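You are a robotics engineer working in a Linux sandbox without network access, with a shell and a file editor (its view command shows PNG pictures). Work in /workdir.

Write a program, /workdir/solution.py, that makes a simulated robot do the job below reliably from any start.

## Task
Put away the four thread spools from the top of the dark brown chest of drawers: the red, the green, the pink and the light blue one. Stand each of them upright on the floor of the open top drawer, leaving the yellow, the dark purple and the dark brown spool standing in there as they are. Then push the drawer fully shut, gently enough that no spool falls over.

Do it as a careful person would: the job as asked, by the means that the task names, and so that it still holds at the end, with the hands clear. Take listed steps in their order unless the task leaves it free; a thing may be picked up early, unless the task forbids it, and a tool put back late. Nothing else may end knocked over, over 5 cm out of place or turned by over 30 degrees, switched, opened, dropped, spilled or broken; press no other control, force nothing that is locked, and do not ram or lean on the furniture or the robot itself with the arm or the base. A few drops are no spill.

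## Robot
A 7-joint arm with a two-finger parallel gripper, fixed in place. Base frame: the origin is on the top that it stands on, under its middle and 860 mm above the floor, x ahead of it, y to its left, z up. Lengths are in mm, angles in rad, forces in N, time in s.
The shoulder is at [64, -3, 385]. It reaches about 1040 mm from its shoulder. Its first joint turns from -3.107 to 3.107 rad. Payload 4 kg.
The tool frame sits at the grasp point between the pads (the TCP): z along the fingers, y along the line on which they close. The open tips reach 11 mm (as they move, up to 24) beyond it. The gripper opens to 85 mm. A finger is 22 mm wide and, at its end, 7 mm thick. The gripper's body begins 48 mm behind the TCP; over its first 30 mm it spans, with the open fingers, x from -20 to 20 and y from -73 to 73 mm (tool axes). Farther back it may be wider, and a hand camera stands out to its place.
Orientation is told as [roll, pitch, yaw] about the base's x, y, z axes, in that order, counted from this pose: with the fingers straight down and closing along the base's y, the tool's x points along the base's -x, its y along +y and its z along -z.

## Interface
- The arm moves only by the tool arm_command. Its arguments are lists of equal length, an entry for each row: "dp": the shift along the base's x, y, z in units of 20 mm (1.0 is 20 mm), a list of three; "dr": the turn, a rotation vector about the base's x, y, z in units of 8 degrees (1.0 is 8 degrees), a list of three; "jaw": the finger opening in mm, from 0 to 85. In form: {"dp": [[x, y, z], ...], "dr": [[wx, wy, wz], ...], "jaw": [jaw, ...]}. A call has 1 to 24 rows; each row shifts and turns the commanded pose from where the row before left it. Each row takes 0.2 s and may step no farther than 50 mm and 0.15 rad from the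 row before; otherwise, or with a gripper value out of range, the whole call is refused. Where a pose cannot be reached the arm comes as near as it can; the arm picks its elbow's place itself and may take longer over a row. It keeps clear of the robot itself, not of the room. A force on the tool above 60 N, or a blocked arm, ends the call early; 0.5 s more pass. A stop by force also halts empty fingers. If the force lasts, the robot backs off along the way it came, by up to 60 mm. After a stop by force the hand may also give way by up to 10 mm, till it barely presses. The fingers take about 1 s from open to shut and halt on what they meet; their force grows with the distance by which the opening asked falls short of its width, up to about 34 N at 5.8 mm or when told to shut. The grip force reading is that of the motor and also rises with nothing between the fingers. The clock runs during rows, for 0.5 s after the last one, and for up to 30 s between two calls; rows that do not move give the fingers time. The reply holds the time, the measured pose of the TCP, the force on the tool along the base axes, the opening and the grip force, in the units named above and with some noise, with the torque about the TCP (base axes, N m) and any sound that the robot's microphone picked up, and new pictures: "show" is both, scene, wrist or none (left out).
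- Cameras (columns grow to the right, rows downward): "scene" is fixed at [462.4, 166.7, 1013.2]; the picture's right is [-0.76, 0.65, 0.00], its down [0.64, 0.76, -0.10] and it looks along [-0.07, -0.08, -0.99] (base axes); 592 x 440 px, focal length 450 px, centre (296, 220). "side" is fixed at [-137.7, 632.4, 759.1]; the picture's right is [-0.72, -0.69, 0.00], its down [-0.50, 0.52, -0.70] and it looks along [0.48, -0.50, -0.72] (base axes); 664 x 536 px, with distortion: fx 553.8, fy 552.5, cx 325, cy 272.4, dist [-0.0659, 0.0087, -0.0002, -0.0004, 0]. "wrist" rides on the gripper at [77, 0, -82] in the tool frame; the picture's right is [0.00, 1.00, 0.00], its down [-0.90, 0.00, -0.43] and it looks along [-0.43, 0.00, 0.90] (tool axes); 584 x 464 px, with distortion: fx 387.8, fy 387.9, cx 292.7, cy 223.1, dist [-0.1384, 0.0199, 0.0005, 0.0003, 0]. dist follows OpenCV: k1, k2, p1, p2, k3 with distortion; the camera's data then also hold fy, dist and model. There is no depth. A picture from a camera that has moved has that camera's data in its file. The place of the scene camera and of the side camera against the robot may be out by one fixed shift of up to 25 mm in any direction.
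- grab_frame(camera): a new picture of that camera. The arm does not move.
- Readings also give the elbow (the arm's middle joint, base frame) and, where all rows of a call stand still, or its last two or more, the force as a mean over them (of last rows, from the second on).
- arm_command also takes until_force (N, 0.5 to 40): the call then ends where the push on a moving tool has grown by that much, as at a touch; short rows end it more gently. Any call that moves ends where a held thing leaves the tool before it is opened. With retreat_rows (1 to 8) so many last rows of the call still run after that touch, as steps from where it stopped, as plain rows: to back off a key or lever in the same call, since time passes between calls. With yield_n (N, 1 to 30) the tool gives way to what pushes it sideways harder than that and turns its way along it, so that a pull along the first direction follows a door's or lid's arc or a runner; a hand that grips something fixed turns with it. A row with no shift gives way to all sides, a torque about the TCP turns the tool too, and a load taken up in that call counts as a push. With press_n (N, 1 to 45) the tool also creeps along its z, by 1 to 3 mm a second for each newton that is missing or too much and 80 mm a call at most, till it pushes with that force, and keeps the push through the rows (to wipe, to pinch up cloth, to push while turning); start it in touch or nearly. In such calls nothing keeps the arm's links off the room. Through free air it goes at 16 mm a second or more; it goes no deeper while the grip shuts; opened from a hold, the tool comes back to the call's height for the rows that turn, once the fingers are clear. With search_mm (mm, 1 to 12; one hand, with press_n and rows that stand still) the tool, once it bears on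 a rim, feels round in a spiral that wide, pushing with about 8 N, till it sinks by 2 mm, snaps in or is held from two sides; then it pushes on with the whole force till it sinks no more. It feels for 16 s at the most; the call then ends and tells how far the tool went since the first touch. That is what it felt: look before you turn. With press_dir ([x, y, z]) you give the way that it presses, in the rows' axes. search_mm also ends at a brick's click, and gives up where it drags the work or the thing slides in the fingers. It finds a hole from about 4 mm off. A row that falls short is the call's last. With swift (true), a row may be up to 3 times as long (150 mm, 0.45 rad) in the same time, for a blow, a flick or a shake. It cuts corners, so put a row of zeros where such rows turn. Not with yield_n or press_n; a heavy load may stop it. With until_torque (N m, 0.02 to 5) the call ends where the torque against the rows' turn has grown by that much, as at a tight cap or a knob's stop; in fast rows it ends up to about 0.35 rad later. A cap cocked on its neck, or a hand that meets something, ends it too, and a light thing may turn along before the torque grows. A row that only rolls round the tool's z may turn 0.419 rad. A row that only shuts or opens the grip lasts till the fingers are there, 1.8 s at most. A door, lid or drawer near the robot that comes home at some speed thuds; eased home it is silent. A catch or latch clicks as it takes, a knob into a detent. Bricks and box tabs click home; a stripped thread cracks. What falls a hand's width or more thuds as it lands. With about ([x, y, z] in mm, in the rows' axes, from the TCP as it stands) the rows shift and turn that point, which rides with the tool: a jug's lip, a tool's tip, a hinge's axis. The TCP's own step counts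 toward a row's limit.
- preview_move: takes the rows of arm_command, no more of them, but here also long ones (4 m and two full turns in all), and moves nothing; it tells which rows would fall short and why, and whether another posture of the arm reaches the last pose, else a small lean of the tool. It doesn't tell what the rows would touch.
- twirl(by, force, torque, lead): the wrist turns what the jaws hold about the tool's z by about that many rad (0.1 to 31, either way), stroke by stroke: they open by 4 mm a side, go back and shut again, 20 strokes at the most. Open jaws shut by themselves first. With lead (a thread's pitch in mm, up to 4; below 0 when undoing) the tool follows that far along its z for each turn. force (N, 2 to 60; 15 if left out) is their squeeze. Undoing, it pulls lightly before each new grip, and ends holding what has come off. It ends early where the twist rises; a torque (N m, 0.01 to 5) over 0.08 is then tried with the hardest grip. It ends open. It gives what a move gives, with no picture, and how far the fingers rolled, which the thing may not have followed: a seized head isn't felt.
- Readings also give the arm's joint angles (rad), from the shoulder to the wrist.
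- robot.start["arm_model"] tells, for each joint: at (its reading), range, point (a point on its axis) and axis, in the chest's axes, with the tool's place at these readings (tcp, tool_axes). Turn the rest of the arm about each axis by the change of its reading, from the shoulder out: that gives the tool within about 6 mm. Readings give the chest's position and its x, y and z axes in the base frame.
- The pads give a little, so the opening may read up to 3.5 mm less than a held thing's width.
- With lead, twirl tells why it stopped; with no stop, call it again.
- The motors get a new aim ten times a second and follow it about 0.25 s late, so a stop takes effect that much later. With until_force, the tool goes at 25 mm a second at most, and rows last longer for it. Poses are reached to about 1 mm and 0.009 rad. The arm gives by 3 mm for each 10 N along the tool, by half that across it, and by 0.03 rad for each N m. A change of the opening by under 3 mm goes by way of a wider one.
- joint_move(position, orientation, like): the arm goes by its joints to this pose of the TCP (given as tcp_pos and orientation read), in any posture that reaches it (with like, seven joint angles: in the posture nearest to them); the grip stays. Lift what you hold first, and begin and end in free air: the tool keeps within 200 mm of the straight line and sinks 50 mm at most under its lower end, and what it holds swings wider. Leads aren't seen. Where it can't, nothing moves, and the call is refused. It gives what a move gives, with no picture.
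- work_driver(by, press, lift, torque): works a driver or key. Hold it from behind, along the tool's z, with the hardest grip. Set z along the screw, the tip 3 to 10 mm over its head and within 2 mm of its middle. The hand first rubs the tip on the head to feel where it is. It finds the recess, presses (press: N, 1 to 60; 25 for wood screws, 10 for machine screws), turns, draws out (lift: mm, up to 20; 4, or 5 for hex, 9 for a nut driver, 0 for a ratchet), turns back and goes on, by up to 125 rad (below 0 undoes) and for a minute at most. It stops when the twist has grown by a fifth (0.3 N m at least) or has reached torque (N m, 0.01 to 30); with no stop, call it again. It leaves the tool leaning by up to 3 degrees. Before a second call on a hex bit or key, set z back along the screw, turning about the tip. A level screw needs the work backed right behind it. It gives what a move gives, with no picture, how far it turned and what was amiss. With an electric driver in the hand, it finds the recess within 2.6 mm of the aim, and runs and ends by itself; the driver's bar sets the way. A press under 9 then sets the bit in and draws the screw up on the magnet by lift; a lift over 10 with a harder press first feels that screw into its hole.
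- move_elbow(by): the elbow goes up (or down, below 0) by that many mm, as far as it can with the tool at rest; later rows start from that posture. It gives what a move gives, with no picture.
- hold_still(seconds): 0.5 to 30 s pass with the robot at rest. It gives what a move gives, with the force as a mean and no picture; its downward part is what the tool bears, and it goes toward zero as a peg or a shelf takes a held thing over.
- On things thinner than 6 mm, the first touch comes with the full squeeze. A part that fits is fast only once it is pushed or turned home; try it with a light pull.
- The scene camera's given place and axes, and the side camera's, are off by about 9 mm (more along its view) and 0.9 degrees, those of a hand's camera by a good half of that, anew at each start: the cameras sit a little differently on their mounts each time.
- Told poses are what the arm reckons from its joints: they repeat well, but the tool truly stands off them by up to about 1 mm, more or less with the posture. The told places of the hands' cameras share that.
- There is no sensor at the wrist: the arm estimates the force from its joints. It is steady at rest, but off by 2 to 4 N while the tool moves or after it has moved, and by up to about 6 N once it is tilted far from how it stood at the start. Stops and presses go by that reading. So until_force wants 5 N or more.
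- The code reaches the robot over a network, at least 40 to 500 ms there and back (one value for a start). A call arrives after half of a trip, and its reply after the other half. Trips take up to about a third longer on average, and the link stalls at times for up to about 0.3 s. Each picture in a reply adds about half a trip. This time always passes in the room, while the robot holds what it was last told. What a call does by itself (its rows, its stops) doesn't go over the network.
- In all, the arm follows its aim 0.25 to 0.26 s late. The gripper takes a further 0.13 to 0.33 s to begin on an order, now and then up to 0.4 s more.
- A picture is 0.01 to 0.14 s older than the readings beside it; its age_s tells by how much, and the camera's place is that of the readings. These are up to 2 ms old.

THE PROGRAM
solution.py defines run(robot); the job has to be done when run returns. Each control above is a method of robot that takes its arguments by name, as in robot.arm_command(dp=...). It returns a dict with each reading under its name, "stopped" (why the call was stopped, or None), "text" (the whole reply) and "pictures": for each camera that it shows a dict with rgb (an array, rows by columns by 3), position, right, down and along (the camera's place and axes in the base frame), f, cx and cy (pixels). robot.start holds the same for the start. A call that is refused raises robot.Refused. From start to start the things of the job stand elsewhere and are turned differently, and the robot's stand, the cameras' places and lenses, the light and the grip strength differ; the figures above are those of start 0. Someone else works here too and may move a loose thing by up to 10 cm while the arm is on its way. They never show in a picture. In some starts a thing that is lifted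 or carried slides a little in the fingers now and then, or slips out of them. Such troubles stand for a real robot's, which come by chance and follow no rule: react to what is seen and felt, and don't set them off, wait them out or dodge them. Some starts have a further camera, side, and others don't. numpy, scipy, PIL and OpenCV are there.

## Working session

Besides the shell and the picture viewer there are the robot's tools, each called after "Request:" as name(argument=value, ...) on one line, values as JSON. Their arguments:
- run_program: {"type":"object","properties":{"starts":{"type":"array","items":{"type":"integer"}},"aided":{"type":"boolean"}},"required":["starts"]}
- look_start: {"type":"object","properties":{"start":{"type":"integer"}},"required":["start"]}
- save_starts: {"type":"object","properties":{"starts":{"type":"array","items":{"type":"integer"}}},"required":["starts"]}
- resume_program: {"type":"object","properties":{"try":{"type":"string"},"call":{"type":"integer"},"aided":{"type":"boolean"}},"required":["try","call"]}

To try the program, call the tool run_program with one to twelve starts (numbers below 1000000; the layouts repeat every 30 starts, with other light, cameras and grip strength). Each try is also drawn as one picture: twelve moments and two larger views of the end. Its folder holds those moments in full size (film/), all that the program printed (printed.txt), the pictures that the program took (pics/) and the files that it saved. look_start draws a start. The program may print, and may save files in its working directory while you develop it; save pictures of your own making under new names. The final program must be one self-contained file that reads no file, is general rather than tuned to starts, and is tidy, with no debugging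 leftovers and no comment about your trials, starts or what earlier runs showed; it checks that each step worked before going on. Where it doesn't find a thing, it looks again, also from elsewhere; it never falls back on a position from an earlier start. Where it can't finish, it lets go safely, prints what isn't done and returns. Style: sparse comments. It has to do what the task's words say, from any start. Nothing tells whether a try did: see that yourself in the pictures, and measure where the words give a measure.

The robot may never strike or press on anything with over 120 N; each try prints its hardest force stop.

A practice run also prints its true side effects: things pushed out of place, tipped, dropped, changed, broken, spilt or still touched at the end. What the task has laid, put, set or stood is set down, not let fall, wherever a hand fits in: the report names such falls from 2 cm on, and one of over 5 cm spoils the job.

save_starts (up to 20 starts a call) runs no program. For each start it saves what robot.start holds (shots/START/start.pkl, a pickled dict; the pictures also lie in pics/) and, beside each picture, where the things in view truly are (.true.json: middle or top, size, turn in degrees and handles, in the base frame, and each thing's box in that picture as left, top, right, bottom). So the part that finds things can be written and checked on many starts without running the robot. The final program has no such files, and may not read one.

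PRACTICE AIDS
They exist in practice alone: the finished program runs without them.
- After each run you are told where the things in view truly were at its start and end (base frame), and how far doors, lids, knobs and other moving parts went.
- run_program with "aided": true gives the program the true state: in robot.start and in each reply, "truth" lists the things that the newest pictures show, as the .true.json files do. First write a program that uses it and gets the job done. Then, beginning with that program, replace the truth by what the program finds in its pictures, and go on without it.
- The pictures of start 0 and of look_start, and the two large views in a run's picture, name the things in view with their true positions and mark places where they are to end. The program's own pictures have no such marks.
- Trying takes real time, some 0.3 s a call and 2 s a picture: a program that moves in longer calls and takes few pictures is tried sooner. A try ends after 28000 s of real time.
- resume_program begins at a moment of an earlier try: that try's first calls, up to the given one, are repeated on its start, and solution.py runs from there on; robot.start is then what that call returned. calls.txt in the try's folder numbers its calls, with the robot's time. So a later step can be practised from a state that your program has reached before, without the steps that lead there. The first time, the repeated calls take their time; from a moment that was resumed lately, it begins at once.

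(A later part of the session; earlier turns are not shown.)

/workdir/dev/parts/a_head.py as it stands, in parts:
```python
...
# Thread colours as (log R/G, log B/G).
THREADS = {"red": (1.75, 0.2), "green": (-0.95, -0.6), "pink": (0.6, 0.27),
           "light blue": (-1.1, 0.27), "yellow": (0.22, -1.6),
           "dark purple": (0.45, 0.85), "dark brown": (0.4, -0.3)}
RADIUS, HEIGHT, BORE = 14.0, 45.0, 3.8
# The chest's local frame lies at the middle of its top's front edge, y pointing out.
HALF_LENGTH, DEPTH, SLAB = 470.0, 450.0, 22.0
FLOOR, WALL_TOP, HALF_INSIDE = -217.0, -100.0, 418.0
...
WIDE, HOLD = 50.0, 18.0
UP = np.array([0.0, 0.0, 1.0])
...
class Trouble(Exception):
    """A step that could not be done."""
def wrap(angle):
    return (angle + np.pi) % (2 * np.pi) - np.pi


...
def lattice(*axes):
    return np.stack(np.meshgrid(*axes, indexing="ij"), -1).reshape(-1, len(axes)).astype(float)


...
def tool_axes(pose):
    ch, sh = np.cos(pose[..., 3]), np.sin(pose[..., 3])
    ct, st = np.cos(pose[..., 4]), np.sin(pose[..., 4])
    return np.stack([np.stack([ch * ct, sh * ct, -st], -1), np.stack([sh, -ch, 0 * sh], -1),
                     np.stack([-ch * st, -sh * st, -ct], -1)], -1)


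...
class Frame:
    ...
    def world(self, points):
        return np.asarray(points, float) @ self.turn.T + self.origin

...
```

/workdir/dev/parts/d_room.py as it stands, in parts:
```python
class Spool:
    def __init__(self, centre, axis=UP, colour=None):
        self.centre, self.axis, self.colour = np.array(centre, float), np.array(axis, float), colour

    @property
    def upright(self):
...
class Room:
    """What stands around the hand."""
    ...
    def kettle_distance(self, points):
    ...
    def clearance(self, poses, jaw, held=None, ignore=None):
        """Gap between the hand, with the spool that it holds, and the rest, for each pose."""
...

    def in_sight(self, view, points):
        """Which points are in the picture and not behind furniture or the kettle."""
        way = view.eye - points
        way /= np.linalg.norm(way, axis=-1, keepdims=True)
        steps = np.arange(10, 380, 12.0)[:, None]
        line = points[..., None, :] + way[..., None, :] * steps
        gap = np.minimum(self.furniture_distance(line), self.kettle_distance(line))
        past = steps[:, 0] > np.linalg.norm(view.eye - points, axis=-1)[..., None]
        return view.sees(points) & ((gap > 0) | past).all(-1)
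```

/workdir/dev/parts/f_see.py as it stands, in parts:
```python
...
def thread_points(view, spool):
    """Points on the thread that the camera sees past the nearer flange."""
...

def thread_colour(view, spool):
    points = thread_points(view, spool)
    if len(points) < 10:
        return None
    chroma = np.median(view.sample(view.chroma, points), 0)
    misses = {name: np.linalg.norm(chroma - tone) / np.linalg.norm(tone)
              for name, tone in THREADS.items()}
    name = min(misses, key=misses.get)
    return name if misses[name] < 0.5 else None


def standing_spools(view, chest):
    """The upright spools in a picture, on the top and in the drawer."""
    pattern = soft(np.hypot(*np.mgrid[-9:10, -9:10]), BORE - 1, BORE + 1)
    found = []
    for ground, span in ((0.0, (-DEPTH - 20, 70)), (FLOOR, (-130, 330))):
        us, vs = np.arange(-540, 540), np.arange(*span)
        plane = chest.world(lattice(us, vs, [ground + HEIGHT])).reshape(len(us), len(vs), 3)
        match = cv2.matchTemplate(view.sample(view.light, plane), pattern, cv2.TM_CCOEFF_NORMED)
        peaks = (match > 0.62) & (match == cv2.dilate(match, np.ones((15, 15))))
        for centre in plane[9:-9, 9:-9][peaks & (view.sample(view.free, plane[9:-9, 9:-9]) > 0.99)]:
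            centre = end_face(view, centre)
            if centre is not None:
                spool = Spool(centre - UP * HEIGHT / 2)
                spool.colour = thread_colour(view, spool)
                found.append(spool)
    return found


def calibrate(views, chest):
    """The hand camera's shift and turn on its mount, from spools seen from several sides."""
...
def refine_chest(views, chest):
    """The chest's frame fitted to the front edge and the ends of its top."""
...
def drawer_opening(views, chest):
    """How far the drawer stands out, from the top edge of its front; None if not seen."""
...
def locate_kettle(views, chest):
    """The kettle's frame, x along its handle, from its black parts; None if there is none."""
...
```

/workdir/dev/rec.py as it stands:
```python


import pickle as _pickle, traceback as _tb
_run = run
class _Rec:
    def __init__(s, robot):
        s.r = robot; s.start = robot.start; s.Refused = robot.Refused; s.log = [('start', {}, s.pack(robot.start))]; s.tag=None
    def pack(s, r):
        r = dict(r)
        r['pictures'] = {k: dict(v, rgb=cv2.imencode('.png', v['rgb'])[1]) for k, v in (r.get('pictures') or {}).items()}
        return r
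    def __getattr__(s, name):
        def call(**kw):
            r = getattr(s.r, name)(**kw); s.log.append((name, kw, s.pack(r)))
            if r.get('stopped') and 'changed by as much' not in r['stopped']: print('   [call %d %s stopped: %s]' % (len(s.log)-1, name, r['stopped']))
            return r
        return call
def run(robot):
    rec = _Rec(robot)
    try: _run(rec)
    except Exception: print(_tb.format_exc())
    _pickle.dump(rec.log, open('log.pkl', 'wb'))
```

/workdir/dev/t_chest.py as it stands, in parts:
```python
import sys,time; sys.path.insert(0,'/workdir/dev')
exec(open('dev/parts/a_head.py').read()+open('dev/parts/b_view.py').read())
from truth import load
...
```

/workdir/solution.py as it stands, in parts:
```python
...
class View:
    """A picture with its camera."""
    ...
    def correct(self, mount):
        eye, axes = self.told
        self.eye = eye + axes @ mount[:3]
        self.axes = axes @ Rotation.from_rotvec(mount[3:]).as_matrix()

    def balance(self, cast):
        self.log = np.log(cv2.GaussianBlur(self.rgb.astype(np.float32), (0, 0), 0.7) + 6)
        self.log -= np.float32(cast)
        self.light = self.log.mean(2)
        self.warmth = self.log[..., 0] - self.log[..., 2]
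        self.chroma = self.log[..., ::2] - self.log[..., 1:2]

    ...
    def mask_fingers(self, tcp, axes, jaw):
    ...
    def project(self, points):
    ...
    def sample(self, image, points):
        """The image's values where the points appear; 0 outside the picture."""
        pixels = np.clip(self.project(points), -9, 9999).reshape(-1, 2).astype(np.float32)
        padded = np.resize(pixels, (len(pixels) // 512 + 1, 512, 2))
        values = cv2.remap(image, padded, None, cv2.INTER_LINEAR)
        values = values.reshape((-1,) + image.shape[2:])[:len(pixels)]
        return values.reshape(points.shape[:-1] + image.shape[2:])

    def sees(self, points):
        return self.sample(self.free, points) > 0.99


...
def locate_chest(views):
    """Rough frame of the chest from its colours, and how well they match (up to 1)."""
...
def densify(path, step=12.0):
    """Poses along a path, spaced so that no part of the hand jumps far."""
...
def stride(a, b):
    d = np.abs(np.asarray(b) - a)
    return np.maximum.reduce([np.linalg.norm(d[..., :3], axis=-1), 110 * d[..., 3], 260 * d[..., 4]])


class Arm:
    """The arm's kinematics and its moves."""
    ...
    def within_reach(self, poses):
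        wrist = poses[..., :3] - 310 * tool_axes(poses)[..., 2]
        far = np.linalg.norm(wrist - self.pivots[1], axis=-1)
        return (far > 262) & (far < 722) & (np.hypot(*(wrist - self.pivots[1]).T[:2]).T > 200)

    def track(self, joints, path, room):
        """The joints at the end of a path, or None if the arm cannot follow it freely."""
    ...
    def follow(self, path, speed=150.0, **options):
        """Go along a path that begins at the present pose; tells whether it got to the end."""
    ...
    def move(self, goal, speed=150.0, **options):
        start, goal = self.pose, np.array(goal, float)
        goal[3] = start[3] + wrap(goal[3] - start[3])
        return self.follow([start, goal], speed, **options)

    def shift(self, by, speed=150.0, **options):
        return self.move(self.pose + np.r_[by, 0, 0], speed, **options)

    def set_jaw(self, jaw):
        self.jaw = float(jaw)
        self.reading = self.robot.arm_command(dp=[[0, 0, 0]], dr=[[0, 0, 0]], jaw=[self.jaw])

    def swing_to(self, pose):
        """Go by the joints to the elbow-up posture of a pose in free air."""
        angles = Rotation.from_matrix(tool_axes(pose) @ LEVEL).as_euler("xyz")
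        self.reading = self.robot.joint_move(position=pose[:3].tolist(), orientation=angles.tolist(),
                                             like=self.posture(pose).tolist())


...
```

```bash
cd /workdir; python3 - <<'E'
import re
p='dev/parts/a_head.py'; s=open(p).read()
s=s.replace("HALF_LENGTH, DEPTH, SLAB = 470.0","HALF_LENGTH, DEPTH, SLAB = 475.0")
s=s.replace('''THREADS = {"red": (1.75, 0.2), "green": (-0.95, -0.6), "pink": (0.6, 0.27),
           "light blue": (-1.1, 0.27), "yellow": (0.22, -1.6),
           "dark purple": (0.45, 0.85), "dark brown": (0.4, -0.3)}''','''THREADS = {"red": (1.7, 0.25), "green": (-0.95, -0.6), "pink": (0.6, 0.28),
           "light blue": (-1.1, 0.3), "yellow": (0.28, -1.5),
           "dark purple": (0.35, 0.7), "dark brown": (0.3, -0.27)}''')
open(p,'w').write(s)
p='dev/parts/f_see.py'; s=open(p).read()
a=s.index("def thread_colour"); b=s.index("def standing_spools")
s=s[:a]+'''def tone_miss(chroma, name):
    """How far a chroma lies from a thread's, which blur may wash out towards its surroundings."""
    dull = np.float32([0.08, -0.08])
    tone = np.float32(THREADS[name]) - dull
    part = np.clip((chroma - dull) @ tone / (tone @ tone), 0.35, 1.4)
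    return np.linalg.norm(chroma - dull - part[..., None] * tone, axis=-1)


def thread_colour(view, spool):
    """The thread's colour or None, and the number of pixels that tell it."""
    points = thread_points(view, spool)
    if len(points) < 10:
        return None, 0
    area = cv2.contourArea(cv2.convexHull(view.project(points).astype(np.float32)))
    chroma = np.median(view.sample(view.chroma, points), 0)
    name = min(THREADS, key=lambda name: tone_miss(chroma, name))
    return (name, area) if area > 60 and tone_miss(chroma, name) < 0.3 else (None, 0)


'''+s[b:]
s=s.replace("spool.colour = thread_colour(view, spool)","spool.colour, spool.evidence = thread_colour(view, spool)")
open(p,'w').write(s)
p='dev/parts/d_room.py'; s=open(p).read()
s=s.replace('''np.array(axis, float), colour
''','''np.array(axis, float), colour
        self.evidence = 0
''')
s=s.replace('''    def in_sight(self''','''    def bears(self, spool):
        """Whether a spool's place lies on the top or on the drawer's floor."""
        u, v, _ = self.chest.local(spool.centre)
        if spool.inside:
            return abs(u) < HALF_INSIDE and self.out - 394 < v < self.out - 44
        return abs(u) < HALF_LENGTH + 6 and -DEPTH < v < 6 and self.kettle_distance(spool.centre[None])[0] > 3

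    def in_sight(self''')
open(p,'w').write(s)
E
cat > dev/parts/g_job.py <<'E'
# Poses to look from, in the chest's frame.
OVER_DRAWER = [(40, 150, 290, 0.3, -0.1), (270, 140, 290, -0.5, -0.2)]
OVER_TOP = [(370, -170, 310, 0.0, -0.3), (230, -190, 380, 0.1, -0.2), (120, -160, 330, 0.0, 0.0),
            (200, -40, 330, 1.2, -0.1)]
HOVER, GRIP_HEIGHT, ROOMY = 75.0, 29.0, 20.0


def along_tool(pose, distance):
    moved = np.array(pose, float)
    moved[..., :3] += distance * tool_axes(moved)[..., 2]
    return moved


def raised(pose, by):
    return pose + np.array([0, 0, by, 0, 0])


class Job:
    def __init__(self, robot):
        self.robot, self.arm, self.room = robot, Arm(robot), None
        self.mount, self.cast = np.zeros(6), np.zeros(3)
        self.target, self.held = None, None

    # Looking

    def snap(self):
        view = View(self.robot.grab_frame(camera="wrist")["pictures"]["wrist"])
        view.correct(self.mount)
        view.balance(self.cast)
        view.mask_fingers(self.arm.pose[:3], self.arm.axes, self.arm.reading["grip_width"])
        return view

    def note(self, view):
        """Enter the spools that stand in a picture into the room, and return them."""
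        room, seen = self.room, []
        for new in standing_spools(view, room.chest):
            if not room.bears(new) or not room.in_sight(view, new.centre + UP * HEIGHT / 2):
                continue
            spool = next((s for s in room.spools if np.linalg.norm(s.centre - new.centre) < 20), new)
            if spool is new:
                room.spools.append(new)
            spool.centre, spool.axis = new.centre, UP
            if new.evidence > spool.evidence:
                spool.colour, spool.evidence = new.colour, new.evidence
            seen.append(spool)
        sure = {s.colour for s in seen if s.evidence > 400}
        room.spools = [s for s in room.spools if s in seen or s.colour not in sure or s.evidence < 150]
        return seen

    def lookout(self, local):
        chest = self.room.chest
        return np.r_[chest.world(local[:3]), chest.yaw + local[3], local[4]]

    def tour(self, lookouts):
        views = []
        for local in lookouts:
            if self.travel(self.lookout(local)):
                views.append(self.snap())
        return views

    def get_bearings(self):
        arm = self.arm
        arm.set_jaw(85)
        arm.shift(UP * (380 - arm.pose[2]))
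        chest, _ = locate_chest([View(self.robot.start["pictures"]["scene"])])
        self.room = room = Room(chest)
        start, hub = arm.pose, self.lookout((60, 110, 380, 0.3, 0))
        bearings = [np.arctan2(p[1], p[0] - arm.pivots[0, 0]) for p in (start, hub)]
        arm.follow([start, np.r_[hub[:3], start[3] + bearings[1] - bearings[0], 0]])
        arm.swing_to(hub)
        views = self.tour(OVER_DRAWER + OVER_TOP)
        floor = chest.world(lattice(range(-150, 330, 15), range(60, 200, 15), [FLOOR]))
        greys = np.vstack([v.sample(v.log, floor)[v.sees(floor)] for v in views[:2]])
        self.cast = np.median(greys - greys.mean(1, keepdims=True), 0) - [0.02, 0.01, -0.03]
        for view in views:
            view.balance(self.cast)
        self.mount = calibrate(views, chest)
        for view in views:
            view.correct(self.mount)
        room.chest = refine_chest(views, chest)
        room.out = drawer_opening(views, room.chest)
        room.kettle = locate_kettle(views, room.chest)
        for view in views:
            self.note(view)

    # Moving

    def routes(self, start, goal):
        """Paths between two poses in free air, the shorter ones first."""
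        chest, paths = self.room.chest, []
        turn = wrap(goal[3] - start[3])
        for end in (start[3] + turn, start[3] + turn - np.sign(turn) * 2 * np.pi):
            goal = np.r_[goal[:3], end, goal[4]]
            paths.append([start, goal])
            for height in (60, 100, 180, 290, 350):
                a, b = (raised(p, max(height - p[2], 0)) for p in (start, goal))
                paths.append([start, a, b, goal])
                us = [chest.local(p[:3])[0] for p in (a, b)]
                for u in (us[0], us[1], 100):
                    via = chest.world([np.clip(u, -100, 400), 110, max(a[2], b[2])])
                    ways = [np.r_[via, a[3:]]], [np.r_[via, b[3:]]], [np.r_[via, a[3:]], np.r_[via, b[3:]]]
                    paths += [[start, a, *way, b, goal] for way in ways]
        paths = [np.array(path) for path in paths]
        return sorted(paths, key=lambda p: stride(p[:-1], p[1:]).sum() + 20 * len(p))

    def route(self, joints, start, goal, jaw, held=None, onward=None):
        """The shortest path with room to spare, and the joints after it and any onward poses."""
        room = self.room
        ignore = self.target if held else None
        wanted = min(ROOMY, room.clearance(np.array([start, goal]), jaw, held, ignore).min() - 1)
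        for path in self.routes(start, goal):
            poses = densify(path)
            if self.arm.within_reach(poses[len(poses) // 8:]).all() \
                    and room.clearance(poses, jaw, held, ignore).min() >= wanted:
                whole = np.vstack([path] + [path[-1] + (pose - goal) for pose in onward or []])
                end = self.arm.track(joints, whole, room)
                if end is not None:
                    return path, end
        return None, None

    def travel(self, goal, onward=None):
        arm = self.arm
        path, _ = self.route(arm.joints, arm.pose, goal, arm.jaw, self.held, onward)
        print('travel', goal.round(2), None if path is None else len(path))
        return path is not None and arm.follow(path, 110 if self.held else 170)

    # Planning

    def grasps(self, spool):
        """Grasp poses for a spool, the best first."""
        turns = lattice(np.radians(np.arange(0, 360, 15)), np.radians([0, -8, 8, -16, 16, -24, 24, 32]))
        poses = np.c_[np.tile(spool.centre, (len(turns), 1)), turns]
        poses[:, 2] = spool.ground + GRIP_HEIGHT
        poses = along_tool(poses, 0)
        poses = poses[self.arm.within_reach(poses) & self.arm.within_reach(along_tool(poses, -HOVER))]
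        way = np.stack([along_tool(poses, -d) for d in np.linspace(0, HOVER, 7)], 1)
        gap = self.room.clearance(way, WIDE, ignore=spool).min(1)
        bearing = np.arctan2(poses[:, 1], poses[:, 0] - self.arm.pivots[0, 0])
        merit = np.minimum(gap, 26) - 14 * np.abs(poses[:, 4]) - 1.5 * np.abs(wrap(poses[:, 3] - bearing))
        order = np.argsort(-merit)
        return poses[order][gap[order] > 4]

    def settings(self, held, tilt, heading):
        """Poses that stand the held spool on the drawer's floor, the best first."""
        room, chest = self.room, self.room.chest
        spots = chest.world(lattice(range(-200, 380, 15), np.arange(50, room.out - 90, 15), [FLOOR + HEIGHT / 2]))
        others = np.array([s.centre for s in room.spools if s.inside and s is not self.target] + [UP * 1e4])
        apart = np.linalg.norm(spots[:, None] - others, axis=2).min(1)
        local = chest.local(spots)
        worth = np.minimum(apart, 90) - 0.15 * np.abs(local[:, 1] - (room.out - 40) / 2) - 0.02 * np.abs(local[:, 0] - 80)
        chosen = []
        for i in np.argsort(-worth):
            if apart[i] > 50 and all(np.linalg.norm(spots[i] - spots[j]) > 28 for j in chosen):
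                chosen.append(i)
        index, turns = lattice(chosen[:24], chest.yaw + np.radians(np.arange(0, 360, 30))).T
        index = index.astype(int)
        poses = np.c_[spots[index], turns, np.full(len(turns), tilt)]
        poses[:, :3] -= tool_axes(poses) @ held.centre
        way = np.stack([raised(poses, z) for z in np.linspace(0, 280, 12)], 1)
        gap = room.clearance(way, WIDE, held, self.target).min(1)
        merit = np.minimum(gap, 28) + 0.5 * worth[index] - 2 * np.abs(wrap(turns - heading))
        order = np.argsort(-merit)
        return poses[order][(gap[order] > 8) & self.arm.within_reach(poses[order])]

    def plan_setting(self, joints, start, held):
        for pose in self.settings(held, start[4], start[3])[:12]:
            if self.route(joints, start, raised(pose, 35), HEIGHT, held, [pose])[0] is not None:
                return pose
        return None

    def plan_grasp(self, spool):
        arm = self.arm
        for grasp in self.grasps(spool)[:30]:
            hover = along_tool(grasp, -HOVER)
            path, joints = self.route(arm.joints, arm.pose, hover, WIDE, None, [grasp, hover])
            if path is not None and self.plan_setting(joints, hover, in_hand(spool, grasp)) is not None:
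                return grasp
        return None

    # Handling

    def pick_up(self, spool):
        arm, room = self.arm, self.room
        self.target = spool
        grasp = self.plan_grasp(spool)
        if grasp is None:
            raise Trouble("no way to reach the %s spool" % spool.colour)
        print(spool.colour, spool.centre.round(1), 'grasp', grasp.round(2), room.clearance(grasp, WIDE, None, spool))
        arm.jaw, planned = WIDE, spool.centre
        if not self.travel(along_tool(grasp, -HOVER), [grasp]):
            return False
        if spool not in self.note(self.snap()):
            if spool in room.spools:
                room.spools.remove(spool)
            print('gone')
            return False
        print('  hover shift', (spool.centre - planned).round(1))
        grasp[:3] += spool.centre - planned
        if np.linalg.norm(spool.centre - planned) > 8:
            return False
        arm.move(along_tool(grasp, -HOVER))
        arm.move(along_tool(grasp, -40), 80)
        ok = arm.move(grasp, 40, until_force=9)
        planned = spool.centre
        seen = spool in self.note(self.snap())
        print('  at grasp', ok, seen, (spool.centre - planned).round(1), (arm.pose - grasp).round(2))
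        if ok:
            arm.set_jaw(HOLD)
            print('  width', arm.reading["grip_width"], arm.reading["finger_force"])
        if not ok or not 23 < arm.reading["grip_width"] < 30:
            arm.set_jaw(WIDE)
            arm.move(along_tool(grasp, -HOVER), 60)
            return False
        self.held = in_hand(spool, arm.pose)
        room.spools.remove(spool)
        self.snap()
        ok = arm.move(along_tool(grasp, -HOVER), 60)
        self.snap()
        return True

    def set_down(self):
        arm = self.arm
        pose = self.plan_setting(arm.joints, arm.pose, self.held) if arm.reading["grip_width"] > 23 else None
        if pose is None or not self.travel(raised(pose, 35), [pose]):
            print('  LOST', arm.reading["text"][:300]); self.snap(); self.held = None
            raise Trouble('lost')
        self.note(self.snap())
        arm.move(raised(pose, -8), 20, until_force=6)
        print('  touch', (arm.pose - pose).round(1), arm.reading["grip_width"], arm.reading["wrist_force"], arm.reading["stopped"] is not None)
        self.snap()
        arm.set_jaw(WIDE - 6)
        self.held = None
        arm.shift(UP * 80, 70)
        print('  standing', [(s.colour, s.centre.round()) for s in self.note(self.snap())])

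    def shut_drawer(self):
        arm, room = self.arm, self.room
        start = self.lookout((-20, room.out + 45, -72, np.pi / 2, 0.5))
        arm.jaw = 30
        if not self.travel(start):
            raise Trouble("no way to the drawer's front")
        self.snap()
        for k in range(9):
            arm.shift(-room.chest.turn[:, 1] * 45, 25, until_force=25)
            print('  push', room.chest.local(arm.pose[:3]).round(1), arm.reading["wrist_force"], arm.reading["stopped"], arm.reading["text"].split("chest axes")[1].split("\n")[1:])
            if arm.reading["stopped"]:
                break
        self.snap()
        arm.shift(room.chest.turn[:, 1] * 60, 40)
        self.snap()
        arm.shift(UP * 150)
        self.snap()

    def work(self):
        self.get_bearings()
        print([(s.colour, round(s.evidence), s.centre.round()) for s in self.room.spools], self.room.out)
        for _ in range(12):
            waiting = [s for s in self.room.spools if not s.inside]
            if not waiting:
                break
            spool = max(waiting, key=lambda s: self.room.chest.local(s.centre)[1])
            if self.pick_up(spool):
                self.set_down()
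        self.shut_drawer()


def in_hand(spool, pose):
    """A spool as it lies in the tool frame of a pose."""
    axes = tool_axes(pose)
    return Spool((spool.centre - pose[:3]) @ axes, spool.axis @ axes, spool.colour)


def run(robot):
    np.set_printoptions(suppress=True)
    Job(robot).work()
E
cat > dev/build.sh <<'E'
cd /workdir; cat dev/parts/*.py $1 > solution.py; python3 -m py_compile solution.py
E
sh dev/build.sh dev/rec.py
```

```text
(no output)
```

Request:
run_program(starts=[0,6])

```text
start 0: the program ran to its end; ended at 176 s after 104 calls; force stops 0; side effects: none; picture: runs/007_start0/film.png
truly, at the start (base frame, mm): thread spool middle [415.0, 99.0, 23.0], turned 93.0 degrees; top chest drawer inside top [350.0, 193.0, -217.0], turned 180.0 degrees; thread spool middle [685.0, 82.0, 23.0], turned -43.0 degrees; thread spool middle [506.0, 15.0, 23.0], turned 123.0 degrees; thread spool middle [391.0, -15.0, 23.0], turned 66.0 degrees; top chest drawer middle [350.0, 256.0, -169.0], slid to 300.0 (shut 0.0, open 343.0)
truly, at the end (base frame, mm): thread spool middle [433.0, -65.0, -195.0], turned 107.0 degrees; thread spool middle [344.0, -65.0, -195.0], turned -44.0 degrees; thread spool middle [659.0, -67.0, -195.0], turned 108.0 degrees; thread spool middle [268.0, -20.0, -195.0], turned 67.0 degrees; top chest drawer middle [350.0, -44.0, -169.0], slid to -0.0 (shut 0.0, open 343.0); kettle switch middle [562.0, -24.0, 38.0], turned to 0.0 degrees (shut 0.0, open 14.0); thread spool middle [180.0, -47.0, -195.0], turned 150.0 degrees; kettle middle [586.0, -120.0, 114.0], turned 180.0 degrees; thread spool middle [290.0, -137.0, -195.0], turned -12.0 degrees; kettle base middle [618.0, -120.0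, 12.0], turned 180.0 degrees; desk lamp cord middle [198.0, -226.0, 38.0]; thread spool middle [560.0, -67.0, -195.0], turned 5.0 degrees; kettle lid middle [614.0, -121.0, 215.0], turned to -0.0 degrees (shut 0.0, open 82.0)
truly, parts that move: top chest drawer slides from 0 (shut) to 343 (open) mm: 300 at the start, -0 to 300 on the way, -0 at the end; kettle lid turns from 0 (shut) to 82 (open) degrees: -0 at the start, -0 to -0 on the way, -0 at the end; kettle switch turns from 0 (shut) to 14 (open) degrees: 0 at the start, 0 to 0 on the way, 0 at the end; middle chest drawer slides from 0 (shut) to 343 (open) mm: 0 at the start, 0 to 0 on the way, 0 at the end
vel [413.32  98.02 104.     0.26   0.  ] 2
  hover shift [ 0.3 -0.3  0. ]
  at grasp True True [0.2 0.2 0. ] [-0.44 -0.26 -0.1  -0.   -0.  ]
  width 27.2 26.9
travel [ 431.69  233.66 -153.      0.52    0.  ] 4
  touch [-0.4 -0.1 -0.5 -0.   0. ] 27.2 [0.1, 0.3, 0.3] True
  standing [('red', array([ 432.,  234., -194.]))]
green [683.   80.8  22.5] grasp [683.02  80.8   29.     0.     0.  ] 34.77172088623047
travel [683.02  80.8  104.     0.     0.  ] 4
  hover shift [ 0.5 -0.4  0. ]
  at grasp True True [0.  0.1 0. ] [-0.1   0.2  -0.3   0.01 -0.  ]
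  width 27.9 29.4
travel [ 342.37  234.55 -152.8    -0.     -0.  ] 4
  touch [ 0.1  0.2 -0.6 -0.   0. ] 27.9 [-1.1, 0.5, -0.9] True
  standing [('green', array([ 343.,  234., -194.]))]
light blue [504.2  14.1  22.5] grasp [504.2   14.09  29.     6.02  -0.14] 25.529640197753906
travel [494.11  16.79 103.27   6.02  -0.14] 4
  hover shift [ 0.5 -0.6  0. ]
  at grasp True True [0.  0.2 0. ] [-0.58 -0.06 -0.1  -6.28  0.  ]
  width 27.9 30.8
travel [ 656.97  234.19 -152.6     5.76   -0.14] 4
  touch [ 1.  -0.2 -0.4 -6.3 -0. ] 27.9 [0.7, 0.4, 0.7] True
  standing [('light blue', array([ 658.,  232., -194.]))]
pink [389.2 -15.8  22.5] grasp [389.16 -15.83  29.     0.     0.  ] 28.77172088623047
travel [389.16 -15.83 104.     0.     0.  ] 4
  hover shift [ 0.4 -0.3  0. ]
  at grasp True True [ 0.6 -0.1  0. ] [-0.35  0.06  0.5   0.   -0.  ]
  width 26.0 32.7
travel [ 266.22  279.6  -152.9    -0.      0.  ] 4
  touch [-0.6 -0.6 -0.7  0.   0. ] 26.0 [0.3, 1.8, 0.1] True
  standing [('dark brown', array([ 179.,  252., -194.])), ('pink', array([ 267.,  278., -194.])), ('green', array([ 342.,  234., -194.]))]
travel [327.5  455.4  -72.     1.57   0.5 ] 4
  push [-20.2 311.  -70.8] [-1.4, 13.2, -6.0] None []
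  push [-20.3 268.1 -70.9] [-0.2, 14.2, -6.0] None []
  push [-20.2 223.8 -70.7] [0.9, 15.4, -4.9] None []
  push [-20.3 178.7 -70.7] [-1.6, 15.3, -2.9] None []
  push [-19.9 134.7 -70.8] [-1.9, 15.8, -3.8] None []
  push [-20.1  89.2 -70.7] [-4.2, 15.1, -0.7] None []
  push [-19.9  44.  -71. ] [-3.4, 15.6, 0.1] None []
  push [-19.7  10.3 -70.6] [-7.7, 30.2, 1.9] None ['heard: click']
  push [-14.    9.  -74.6] [0.4, 1.1, -2.7] stopped in row 9: the force on the tool changed by as much as was asked; the commanded pose now lies on the row's line, as far along as the tool got ["stopped in row 9: the force on the tool changed by as much as was asked; the commanded pose now lies on the row's line, as far along as the tool got"]

start 6: the program ran to its end; ended at 200 s after 106 calls; force stops 0; side effects: none; picture: runs/007_start6/film.png
truly, at the start (base frame, mm): thread spool middle [339.0, 43.0, 23.0], turned -83.0 degrees; top chest drawer inside top [350.0, 193.0, -217.0], turned 180.0 degrees; thread spool middle [442.0, -111.0, 23.0], turned 111.0 degrees; thread spool middle [461.0, 12.0, 23.0], turned 113.0 degrees; thread spool middle [332.0, 91.0, 23.0], turned -111.0 degrees; top chest drawer middle [350.0, 256.0, -169.0], slid to 300.0 (shut 0.0, open 343.0); kettle lid middle [614.0, -121.0, 215.0], turned to -0.0 degrees (shut 0.0, open 82.0); kettle middle [586.0, -120.0, 114.0], turned 180.0 degrees; kettle base plug middle [420.0, -338.0, 140.0], turned 180.0 degrees; kettle base cord middle [478.0, -286.0, 23.0]; kettle base middle [618.0, -120.0, 12.0], turned 180.0 degrees; kettle switch middle [562.0, -24.0, 38.0], turned to 0.0 degrees (shut 0.0, open 14.0); desk lamp plug middle [270.0, -338.0, 140.0], turned 180.0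 degrees; desk lamp cord middle [198.0, -226.0, 38.0]
truly, at the end (base frame, mm): thread spool middle [344.0, -65.0, -195.0], turned -68.0 degrees; thread spool middle [495.0, 7.0, -195.0], turned -174.0 degrees; thread spool middle [660.0, -63.0, -195.0], turned 52.0 degrees; thread spool middle [435.0, -65.0, -195.0], turned -112.0 degrees; top chest drawer middle [350.0, -44.0, -169.0], slid to -0.0 (shut 0.0, open 343.0); kettle switch middle [562.0, -24.0, 38.0], turned to 0.0 degrees (shut 0.0, open 14.0); thread spool middle [180.0, -47.0, -195.0], turned 150.0 degrees; kettle middle [586.0, -120.0, 114.0], turned 180.0 degrees; kettle base middle [618.0, -120.0, 12.0], turned 180.0 degrees; thread spool middle [290.0, -137.0, -195.0], turned -12.0 degrees; desk lamp cord middle [198.0, -226.0, 38.0]; thread spool middle [560.0, -67.0, -195.0], turned 5.0 degrees; kettle lid middle [614.0, -121.0, 215.0], turned to -0.0 degrees (shut 0.0, open 82.0)
truly, parts that move: top chest drawer slides from 0 (shut) to 343 (open) mm: 300 at the start, -0 to 300 on the way, -0 at the end; kettle lid turns from 0 (shut) to 82 (open) degrees: -0 at the start, -0 to -0 on the way, -0 at the end; kettle switch turns from 0 (shut) to 14 (open) degrees: 0 at the start, 0 to 0 on the way, 0 at the end; middle chest drawer slides from 0 (shut) to 343 (open) mm: 0 at the start, 0 to 0 on the way, 0 at the end; desk lamp switch slides from 0 (shut) to 2 (open) mm: -0 at the start, -0 to -0 on the way, -0 at the end

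travel [ 435.31  235.64 -152.7     1.57   -0.  ] 4
  touch [ 0.6  0.2 -0.5  0.   0. ] 25.9 [0.0, 0.4, 0.4] True
  standing [('pink', array([ 436.,  235., -194.])), ('yellow', array([ 560.,  233., -194.]))]
red [339.8  42.7  22.5] grasp [339.81  42.68  29.     0.26   0.  ] 28.77172088623047
travel [339.81  42.68 104.     0.26   0.  ] 4
  hover shift [-0.3  0.6  0. ]
  at grasp True True [ 0.2 -0.1  0. ] [ 0.09 -0.05 -0.3  -0.01  0.  ]
  width 27.8 20.8
travel [ 344.93  235.54 -153.2     0.52    0.  ] 4
  touch [ 0.8  1.1 -0.7 -0.  -0. ] 27.8 [-0.7, 0.3, 0.7] True
  standing [('red', array([ 345.,  235., -194.])), ('pink', array([ 436.,  235., -194.]))]
light blue [462.4  12.2  22.5] grasp [462.41  12.2   29.     0.     0.  ] 28.77172088623047
travel [462.41  12.2  104.     0.     0.  ] 4
  hover shift [-0.7 -0.   0. ]
  at grasp True True [ 0.4 -0.1  0. ] [ 0.74 -0.39 -0.8  -0.   -0.  ]
  width 25.9 23.2
travel [ 660.26  235.25 -153.5     5.24    0.  ] 4
  touch [ 0.5  0.2 -0.4 -6.3 -0. ] 25.9 [-1.2, -0.1, -0.5] True
  standing [('light blue', array([ 661.,  237., -194.]))]
dark brown [488.7   3.1  22.5] grasp [488.7    3.06  29.     0.     0.  ] 25.678924560546875
travel [488.7    3.06 104.     0.     0.  ] 4
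gone
green [ 442.7 -110.7   22.5] grasp [ 442.72 -110.68   29.      3.4     0.42] 13.85919189453125
travel [ 413.26 -118.57   97.52    3.4     0.42] 4
  hover shift [1.1 0.3 0. ]
  at grasp True True [ 0.2 -0.2  0. ] [-0.41  0.38 -0.6  -6.28 -0.  ]
  width 27.8 20.3
travel [ 494.65  309.84 -153.7     4.71    0.42] 4
  touch [ 0.3 -0.7 -0.6 -6.3  0. ] 27.8 [-1.3, 0.1, 0.0] True
  standing [('green', array([ 496.,  308., -194.]))]
travel [330.21 456.57 -72.     1.57   0.5 ] 4
  push [-20.  309.5 -71.6] [2.0, 10.4, -5.6] None []
  push [-20.1 269.2 -71. ] [0.5, 14.6, -5.1] None []
  push [-20.  224.6 -70.9] [-0.3, 15.6, -5.5] None []
  push [-20.2 179.6 -70.9] [-1.7, 13.8, -3.2] None []
  push [-20.  134.6 -70.8] [-2.2, 13.2, -3.1] None []
  push [-19.7  88.8 -71.2] [-2.2, 15.6, -1.5] None []
  push [-19.7  42.9 -71.4] [-3.4, 13.3, -1.4] None []
  push [-19.4   9.4 -70.9] [-7.3, 30.9, -0.3] None ['heard: click']
  push [-19.    8.6 -69.9] [-0.7, 0.7, -1.0] stopped in row 6: the force on the tool changed by as much as was asked; the commanded pose now lies on the row's line, as far along as the tool got ["stopped in row 6: the force on the tool changed by as much as was asked; the commanded pose now lies on the row's line, as far along as the tool got"]
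```

```bash
cd /workdir && ls && ls dev dev/parts runs && wc -l dev/parts/* && cat dev/build.sh && cat dev/parts/a_head.py dev/parts/b_view.py
```

```text
__pycache__
dev
m1.png
m2.png
m3.png
mont.py
pics
runs
shots
solution.py
start0
summ.py
dev:
base0.py
build.sh
e1.py
e2.py
e3.py
fix0.pkl
logs.py
parts
rec.py
t_chest.py
t_survey.py
truth.py
v0.py
viz.py

dev/parts:
a_head.py
b_view.py
d_room.py
e_arm.py
f_see.py
g_job.py

runs:
003_start0
004_start0
005_start0
006_start29
006_start5
006_start6
007_start0
007_start6
   74 dev/parts/a_head.py
  117 dev/parts/b_view.py
  125 dev/parts/d_room.py
  131 dev/parts/e_arm.py
  209 dev/parts/f_see.py
  275 dev/parts/g_job.py
  931 total
cd /workdir; cat dev/parts/*.py $1 > solution.py; python3 -m py_compile solution.py
"""Put the four thread spools away in the open top drawer and push it shut.

Lengths are in mm and angles in rad, in the robot's base frame unless they are
called local. A hand pose is (x, y, z, heading, tilt): the fingers always close
along a level line, the heading is the side on which the hand camera stands out,
and a positive tilt leans the hand to that side.
"""
import cv2
import numpy as np
from scipy.optimize import least_squares
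from scipy.spatial.transform import Rotation

TO_PUT_AWAY = ("red", "green", "pink", "light blue")
# Thread colours as (log R/G, log B/G).
THREADS = {"red": (1.7, 0.25), "green": (-0.95, -0.6), "pink": (0.6, 0.28),
           "light blue": (-1.1, 0.3), "yellow": (0.28, -1.5),
           "dark purple": (0.35, 0.7), "dark brown": (0.3, -0.27)}
RADIUS, HEIGHT, BORE = 14.0, 45.0, 3.8

# The chest's local frame lies at the middle of its top's front edge, y pointing out.
HALF_LENGTH, DEPTH, SLAB = 475.0, 450.0, 22.0
FLOOR, WALL_TOP, HALF_INSIDE = -217.0, -100.0, 418.0
FRONT_TOP, FRONT_THICK, FRONT_SHUT = -27.0, 18.0, -12.0

WIDE, HOLD = 50.0, 18.0
UP = np.array([0.0, 0.0, 1.0])
LEVEL = np.diag([-1.0, 1.0, -1.0])


class Trouble(Exception):
    """A step that could not be done."""


def wrap(angle):
    return (angle + np.pi) % (2 * np.pi) - np.pi


def spin(angle):
    return Rotation.from_euler("z", angle).as_matrix()


def lattice(*axes):
    return np.stack(np.meshgrid(*axes, indexing="ij"), -1).reshape(-1, len(axes)).astype(float)


def ring(count):
    a = np.linspace(0, 2 * np.pi, count, endpoint=False)
    return np.stack([np.cos(a), np.sin(a), 0 * a], -1)


def tool_axes(pose):
    ch, sh = np.cos(pose[..., 3]), np.sin(pose[..., 3])
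    ct, st = np.cos(pose[..., 4]), np.sin(pose[..., 4])
    return np.stack([np.stack([ch * ct, sh * ct, -st], -1), np.stack([sh, -ch, 0 * sh], -1),
                     np.stack([-ch * st, -sh * st, -ct], -1)], -1)


def soft(value, low, high):
    return np.clip((value - low) / (high - low), 0, 1).astype(np.float32)


class Frame:
    """A place and a turn about the vertical."""

    def __init__(self, x, y, yaw):
        self.origin, self.yaw, self.turn = np.array([x, y, 0.0]), yaw, spin(yaw)

    def world(self, points):
        return np.asarray(points, float) @ self.turn.T + self.origin

    def local(self, points):
        return (np.asarray(points, float) - self.origin) @ self.turn


class View:
    """A picture with its camera."""

    def __init__(self, picture, jaw=None):
        self.rgb = picture["rgb"]
        self.lens = np.array([[picture["f"], 0, picture["cx"]],
                              [0, picture.get("fy", picture["f"]), picture["cy"]], [0, 0, 1]])
        self.dist = np.array(picture.get("dist", np.zeros(5)), float)
        axes = np.array([picture["right"], picture["down"], picture["along"]], float).T
        self.told = np.array(picture["position"], float), Rotation.from_matrix(axes).as_matrix()
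        self.eye, self.axes = self.told
        self.free = np.ones(self.rgb.shape[:2], np.float32)
        self.balance(np.zeros(3))

    def correct(self, mount):
        eye, axes = self.told
        self.eye = eye + axes @ mount[:3]
        self.axes = axes @ Rotation.from_rotvec(mount[3:]).as_matrix()

    def balance(self, cast):
        self.log = np.log(cv2.GaussianBlur(self.rgb.astype(np.float32), (0, 0), 0.7) + 6)
        self.log -= np.float32(cast)
        self.light = self.log.mean(2)
        self.warmth = self.log[..., 0] - self.log[..., 2]
        self.chroma = self.log[..., ::2] - self.log[..., 1:2]

    def neutral(self):
        """Log colour of the brighter, least warm parts of the picture."""
        bright = (self.light > np.median(self.light)) & (self.rgb.max(2) < 250)
        cool = self.warmth <= np.percentile(self.warmth[bright], 35)
        return np.median(self.log[bright & cool], 0)

    def mask_fingers(self, tcp, axes, jaw):
        rows, cols = self.free.shape
        rays = self.rays(lattice(np.arange(0, rows, 4), np.arange(0, cols, 4))[:, ::-1]) @ axes
        eye = (self.eye - tcp) @ axes
        hidden = np.zeros(len(rays), bool)
        for side in (14, -14):
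            hit = eye + rays * ((side - eye[0]) / np.minimum(rays[:, :1], -1e-6))
            reach = np.where(hit[:, 2] > finger_tip(jaw) - 32, 22, 60)
            across = np.abs(hit[:, 1]) - jaw / 2
            hidden |= (hit[:, 2] < finger_tip(jaw) + 5) & (across > -2) & (across < reach)
            hidden |= hit[:, 2] < -44
        small = (~hidden).reshape((rows + 3) // 4, -1).astype(np.float32)
        self.free = cv2.resize(small, (cols, rows), interpolation=cv2.INTER_NEAREST)

    def project(self, points):
        d = (points - self.eye) @ self.axes
        depth = np.maximum(d[..., 2], 1e-3)
        x, y = d[..., 0] / depth, d[..., 1] / depth
        k1, k2, p1, p2, k3 = self.dist
        r = np.minimum(x * x + y * y, 2)
        gain = 1 + r * (k1 + r * (k2 + r * k3))
        x, y = (x * gain + 2 * p1 * x * y + p2 * (r + 2 * x * x),
                y * gain + 2 * p2 * x * y + p1 * (r + 2 * y * y))
        return np.stack([x, y], -1) * self.lens.diagonal()[:2] + self.lens[:2, 2]

    def rays(self, pixels):
        flat = cv2.undistortPointsIter(np.array(pixels, float).reshape(-1, 1, 2), self.lens,
                                       self.dist, None, None, (3, 20, 1e-6)).reshape(-1, 2)
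        return np.c_[flat, np.ones(len(flat))] @ self.axes.T

    def sample(self, image, points):
        """The image's values where the points appear; 0 outside the picture."""
        pixels = np.clip(self.project(points), -9, 9999).reshape(-1, 2).astype(np.float32)
        padded = np.resize(pixels, (len(pixels) // 512 + 1, 512, 2))
        values = cv2.remap(image, padded, None, cv2.INTER_LINEAR)
        values = values.reshape((-1,) + image.shape[2:])[:len(pixels)]
        return values.reshape(points.shape[:-1] + image.shape[2:])

    def sees(self, points):
        return self.sample(self.free, points) > 0.99


def finger_tip(jaw):
    """How far the finger tips reach beyond the TCP."""
    return 24.0 - 13.0 * (jaw / 85.0) ** 2.6


def locate_chest(views):
    """Rough frame of the chest from its colours, and how well they match (up to 1)."""
    cell = 10.0
    span = np.arange(-1200, 1201, cell)
    ground = lattice(span, span, [0]).reshape(len(span), len(span), 3)
    maps, seen = 0, 0
    for view in views:
        neutral = view.neutral()
        warmth = view.warmth - (neutral[0] - neutral[2])
        wood = soft(warmth, 0.12, 0.25) * soft(warmth, 0.72, 0.58) * soft(
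            neutral.mean() - view.light, 0.25, 0.5)
        grey = soft(warmth, 0.25, 0.15) * soft(neutral.mean() - view.light, 0.9, 0.6)
        kinds = np.dstack([wood, grey, soft(warmth, 0.58, 0.72)]) * view.free[..., None]
        maps = maps + view.sample(kinds, ground)
        seen = seen + view.sample(view.free, ground)
    maps = maps / np.maximum(seen, 1)[..., None]

    u, v = np.meshgrid(np.arange(-560, 561, cell), np.arange(-520, 521, cell), indexing="ij")
    top = (np.abs(u) < HALF_LENGTH) & (v < 0) & (v > -DEPTH)
    inside = (np.abs(u) < 360) & (v > 0) & (v < 150)
    beyond = (v > 360) | ((np.abs(u) > HALF_LENGTH) & (v > -100))
    pattern = np.dstack([np.where(top, 1.0, np.where(v < 150, -1.5, 0)), 1.0 * inside - 0.5 * top,
                         0.5 * beyond - 1.0 * top - 1.0 * inside]).astype(np.float32)
    # The robot stands on the top, which bounds where the chest's origin can lie.
    us, vs = np.arange(-HALF_LENGTH, HALF_LENGTH + 1, cell), np.arange(0, DEPTH + 1, cell)
    area = lattice(np.arange(us[0] + u.min(), us[-1] + u.max() + 1, cell),
                   np.arange(vs[0] + v.min(), vs[-1] + v.max() + 1, cell), [0])
    best = (-np.inf, None)
    for yaw in np.radians(np.arange(-180, 180, 1.5)):
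        at = ((area @ spin(yaw).T)[:, 1::-1] - span[0]) / cell
        at = at.reshape(len(us) + u.shape[0] - 1, -1, 2).astype(np.float32)
        match = cv2.matchTemplate(cv2.remap(maps, at, None, cv2.INTER_LINEAR), pattern, cv2.TM_CCORR)
        i, j = np.unravel_index(match.argmax(), match.shape)
        if match[i, j] > best[0]:
            best = match[i, j], Frame(*(spin(yaw) @ [us[i], vs[j], 0])[:2], yaw)
    return best[1], best[0] / (top.sum() + inside.sum())
```

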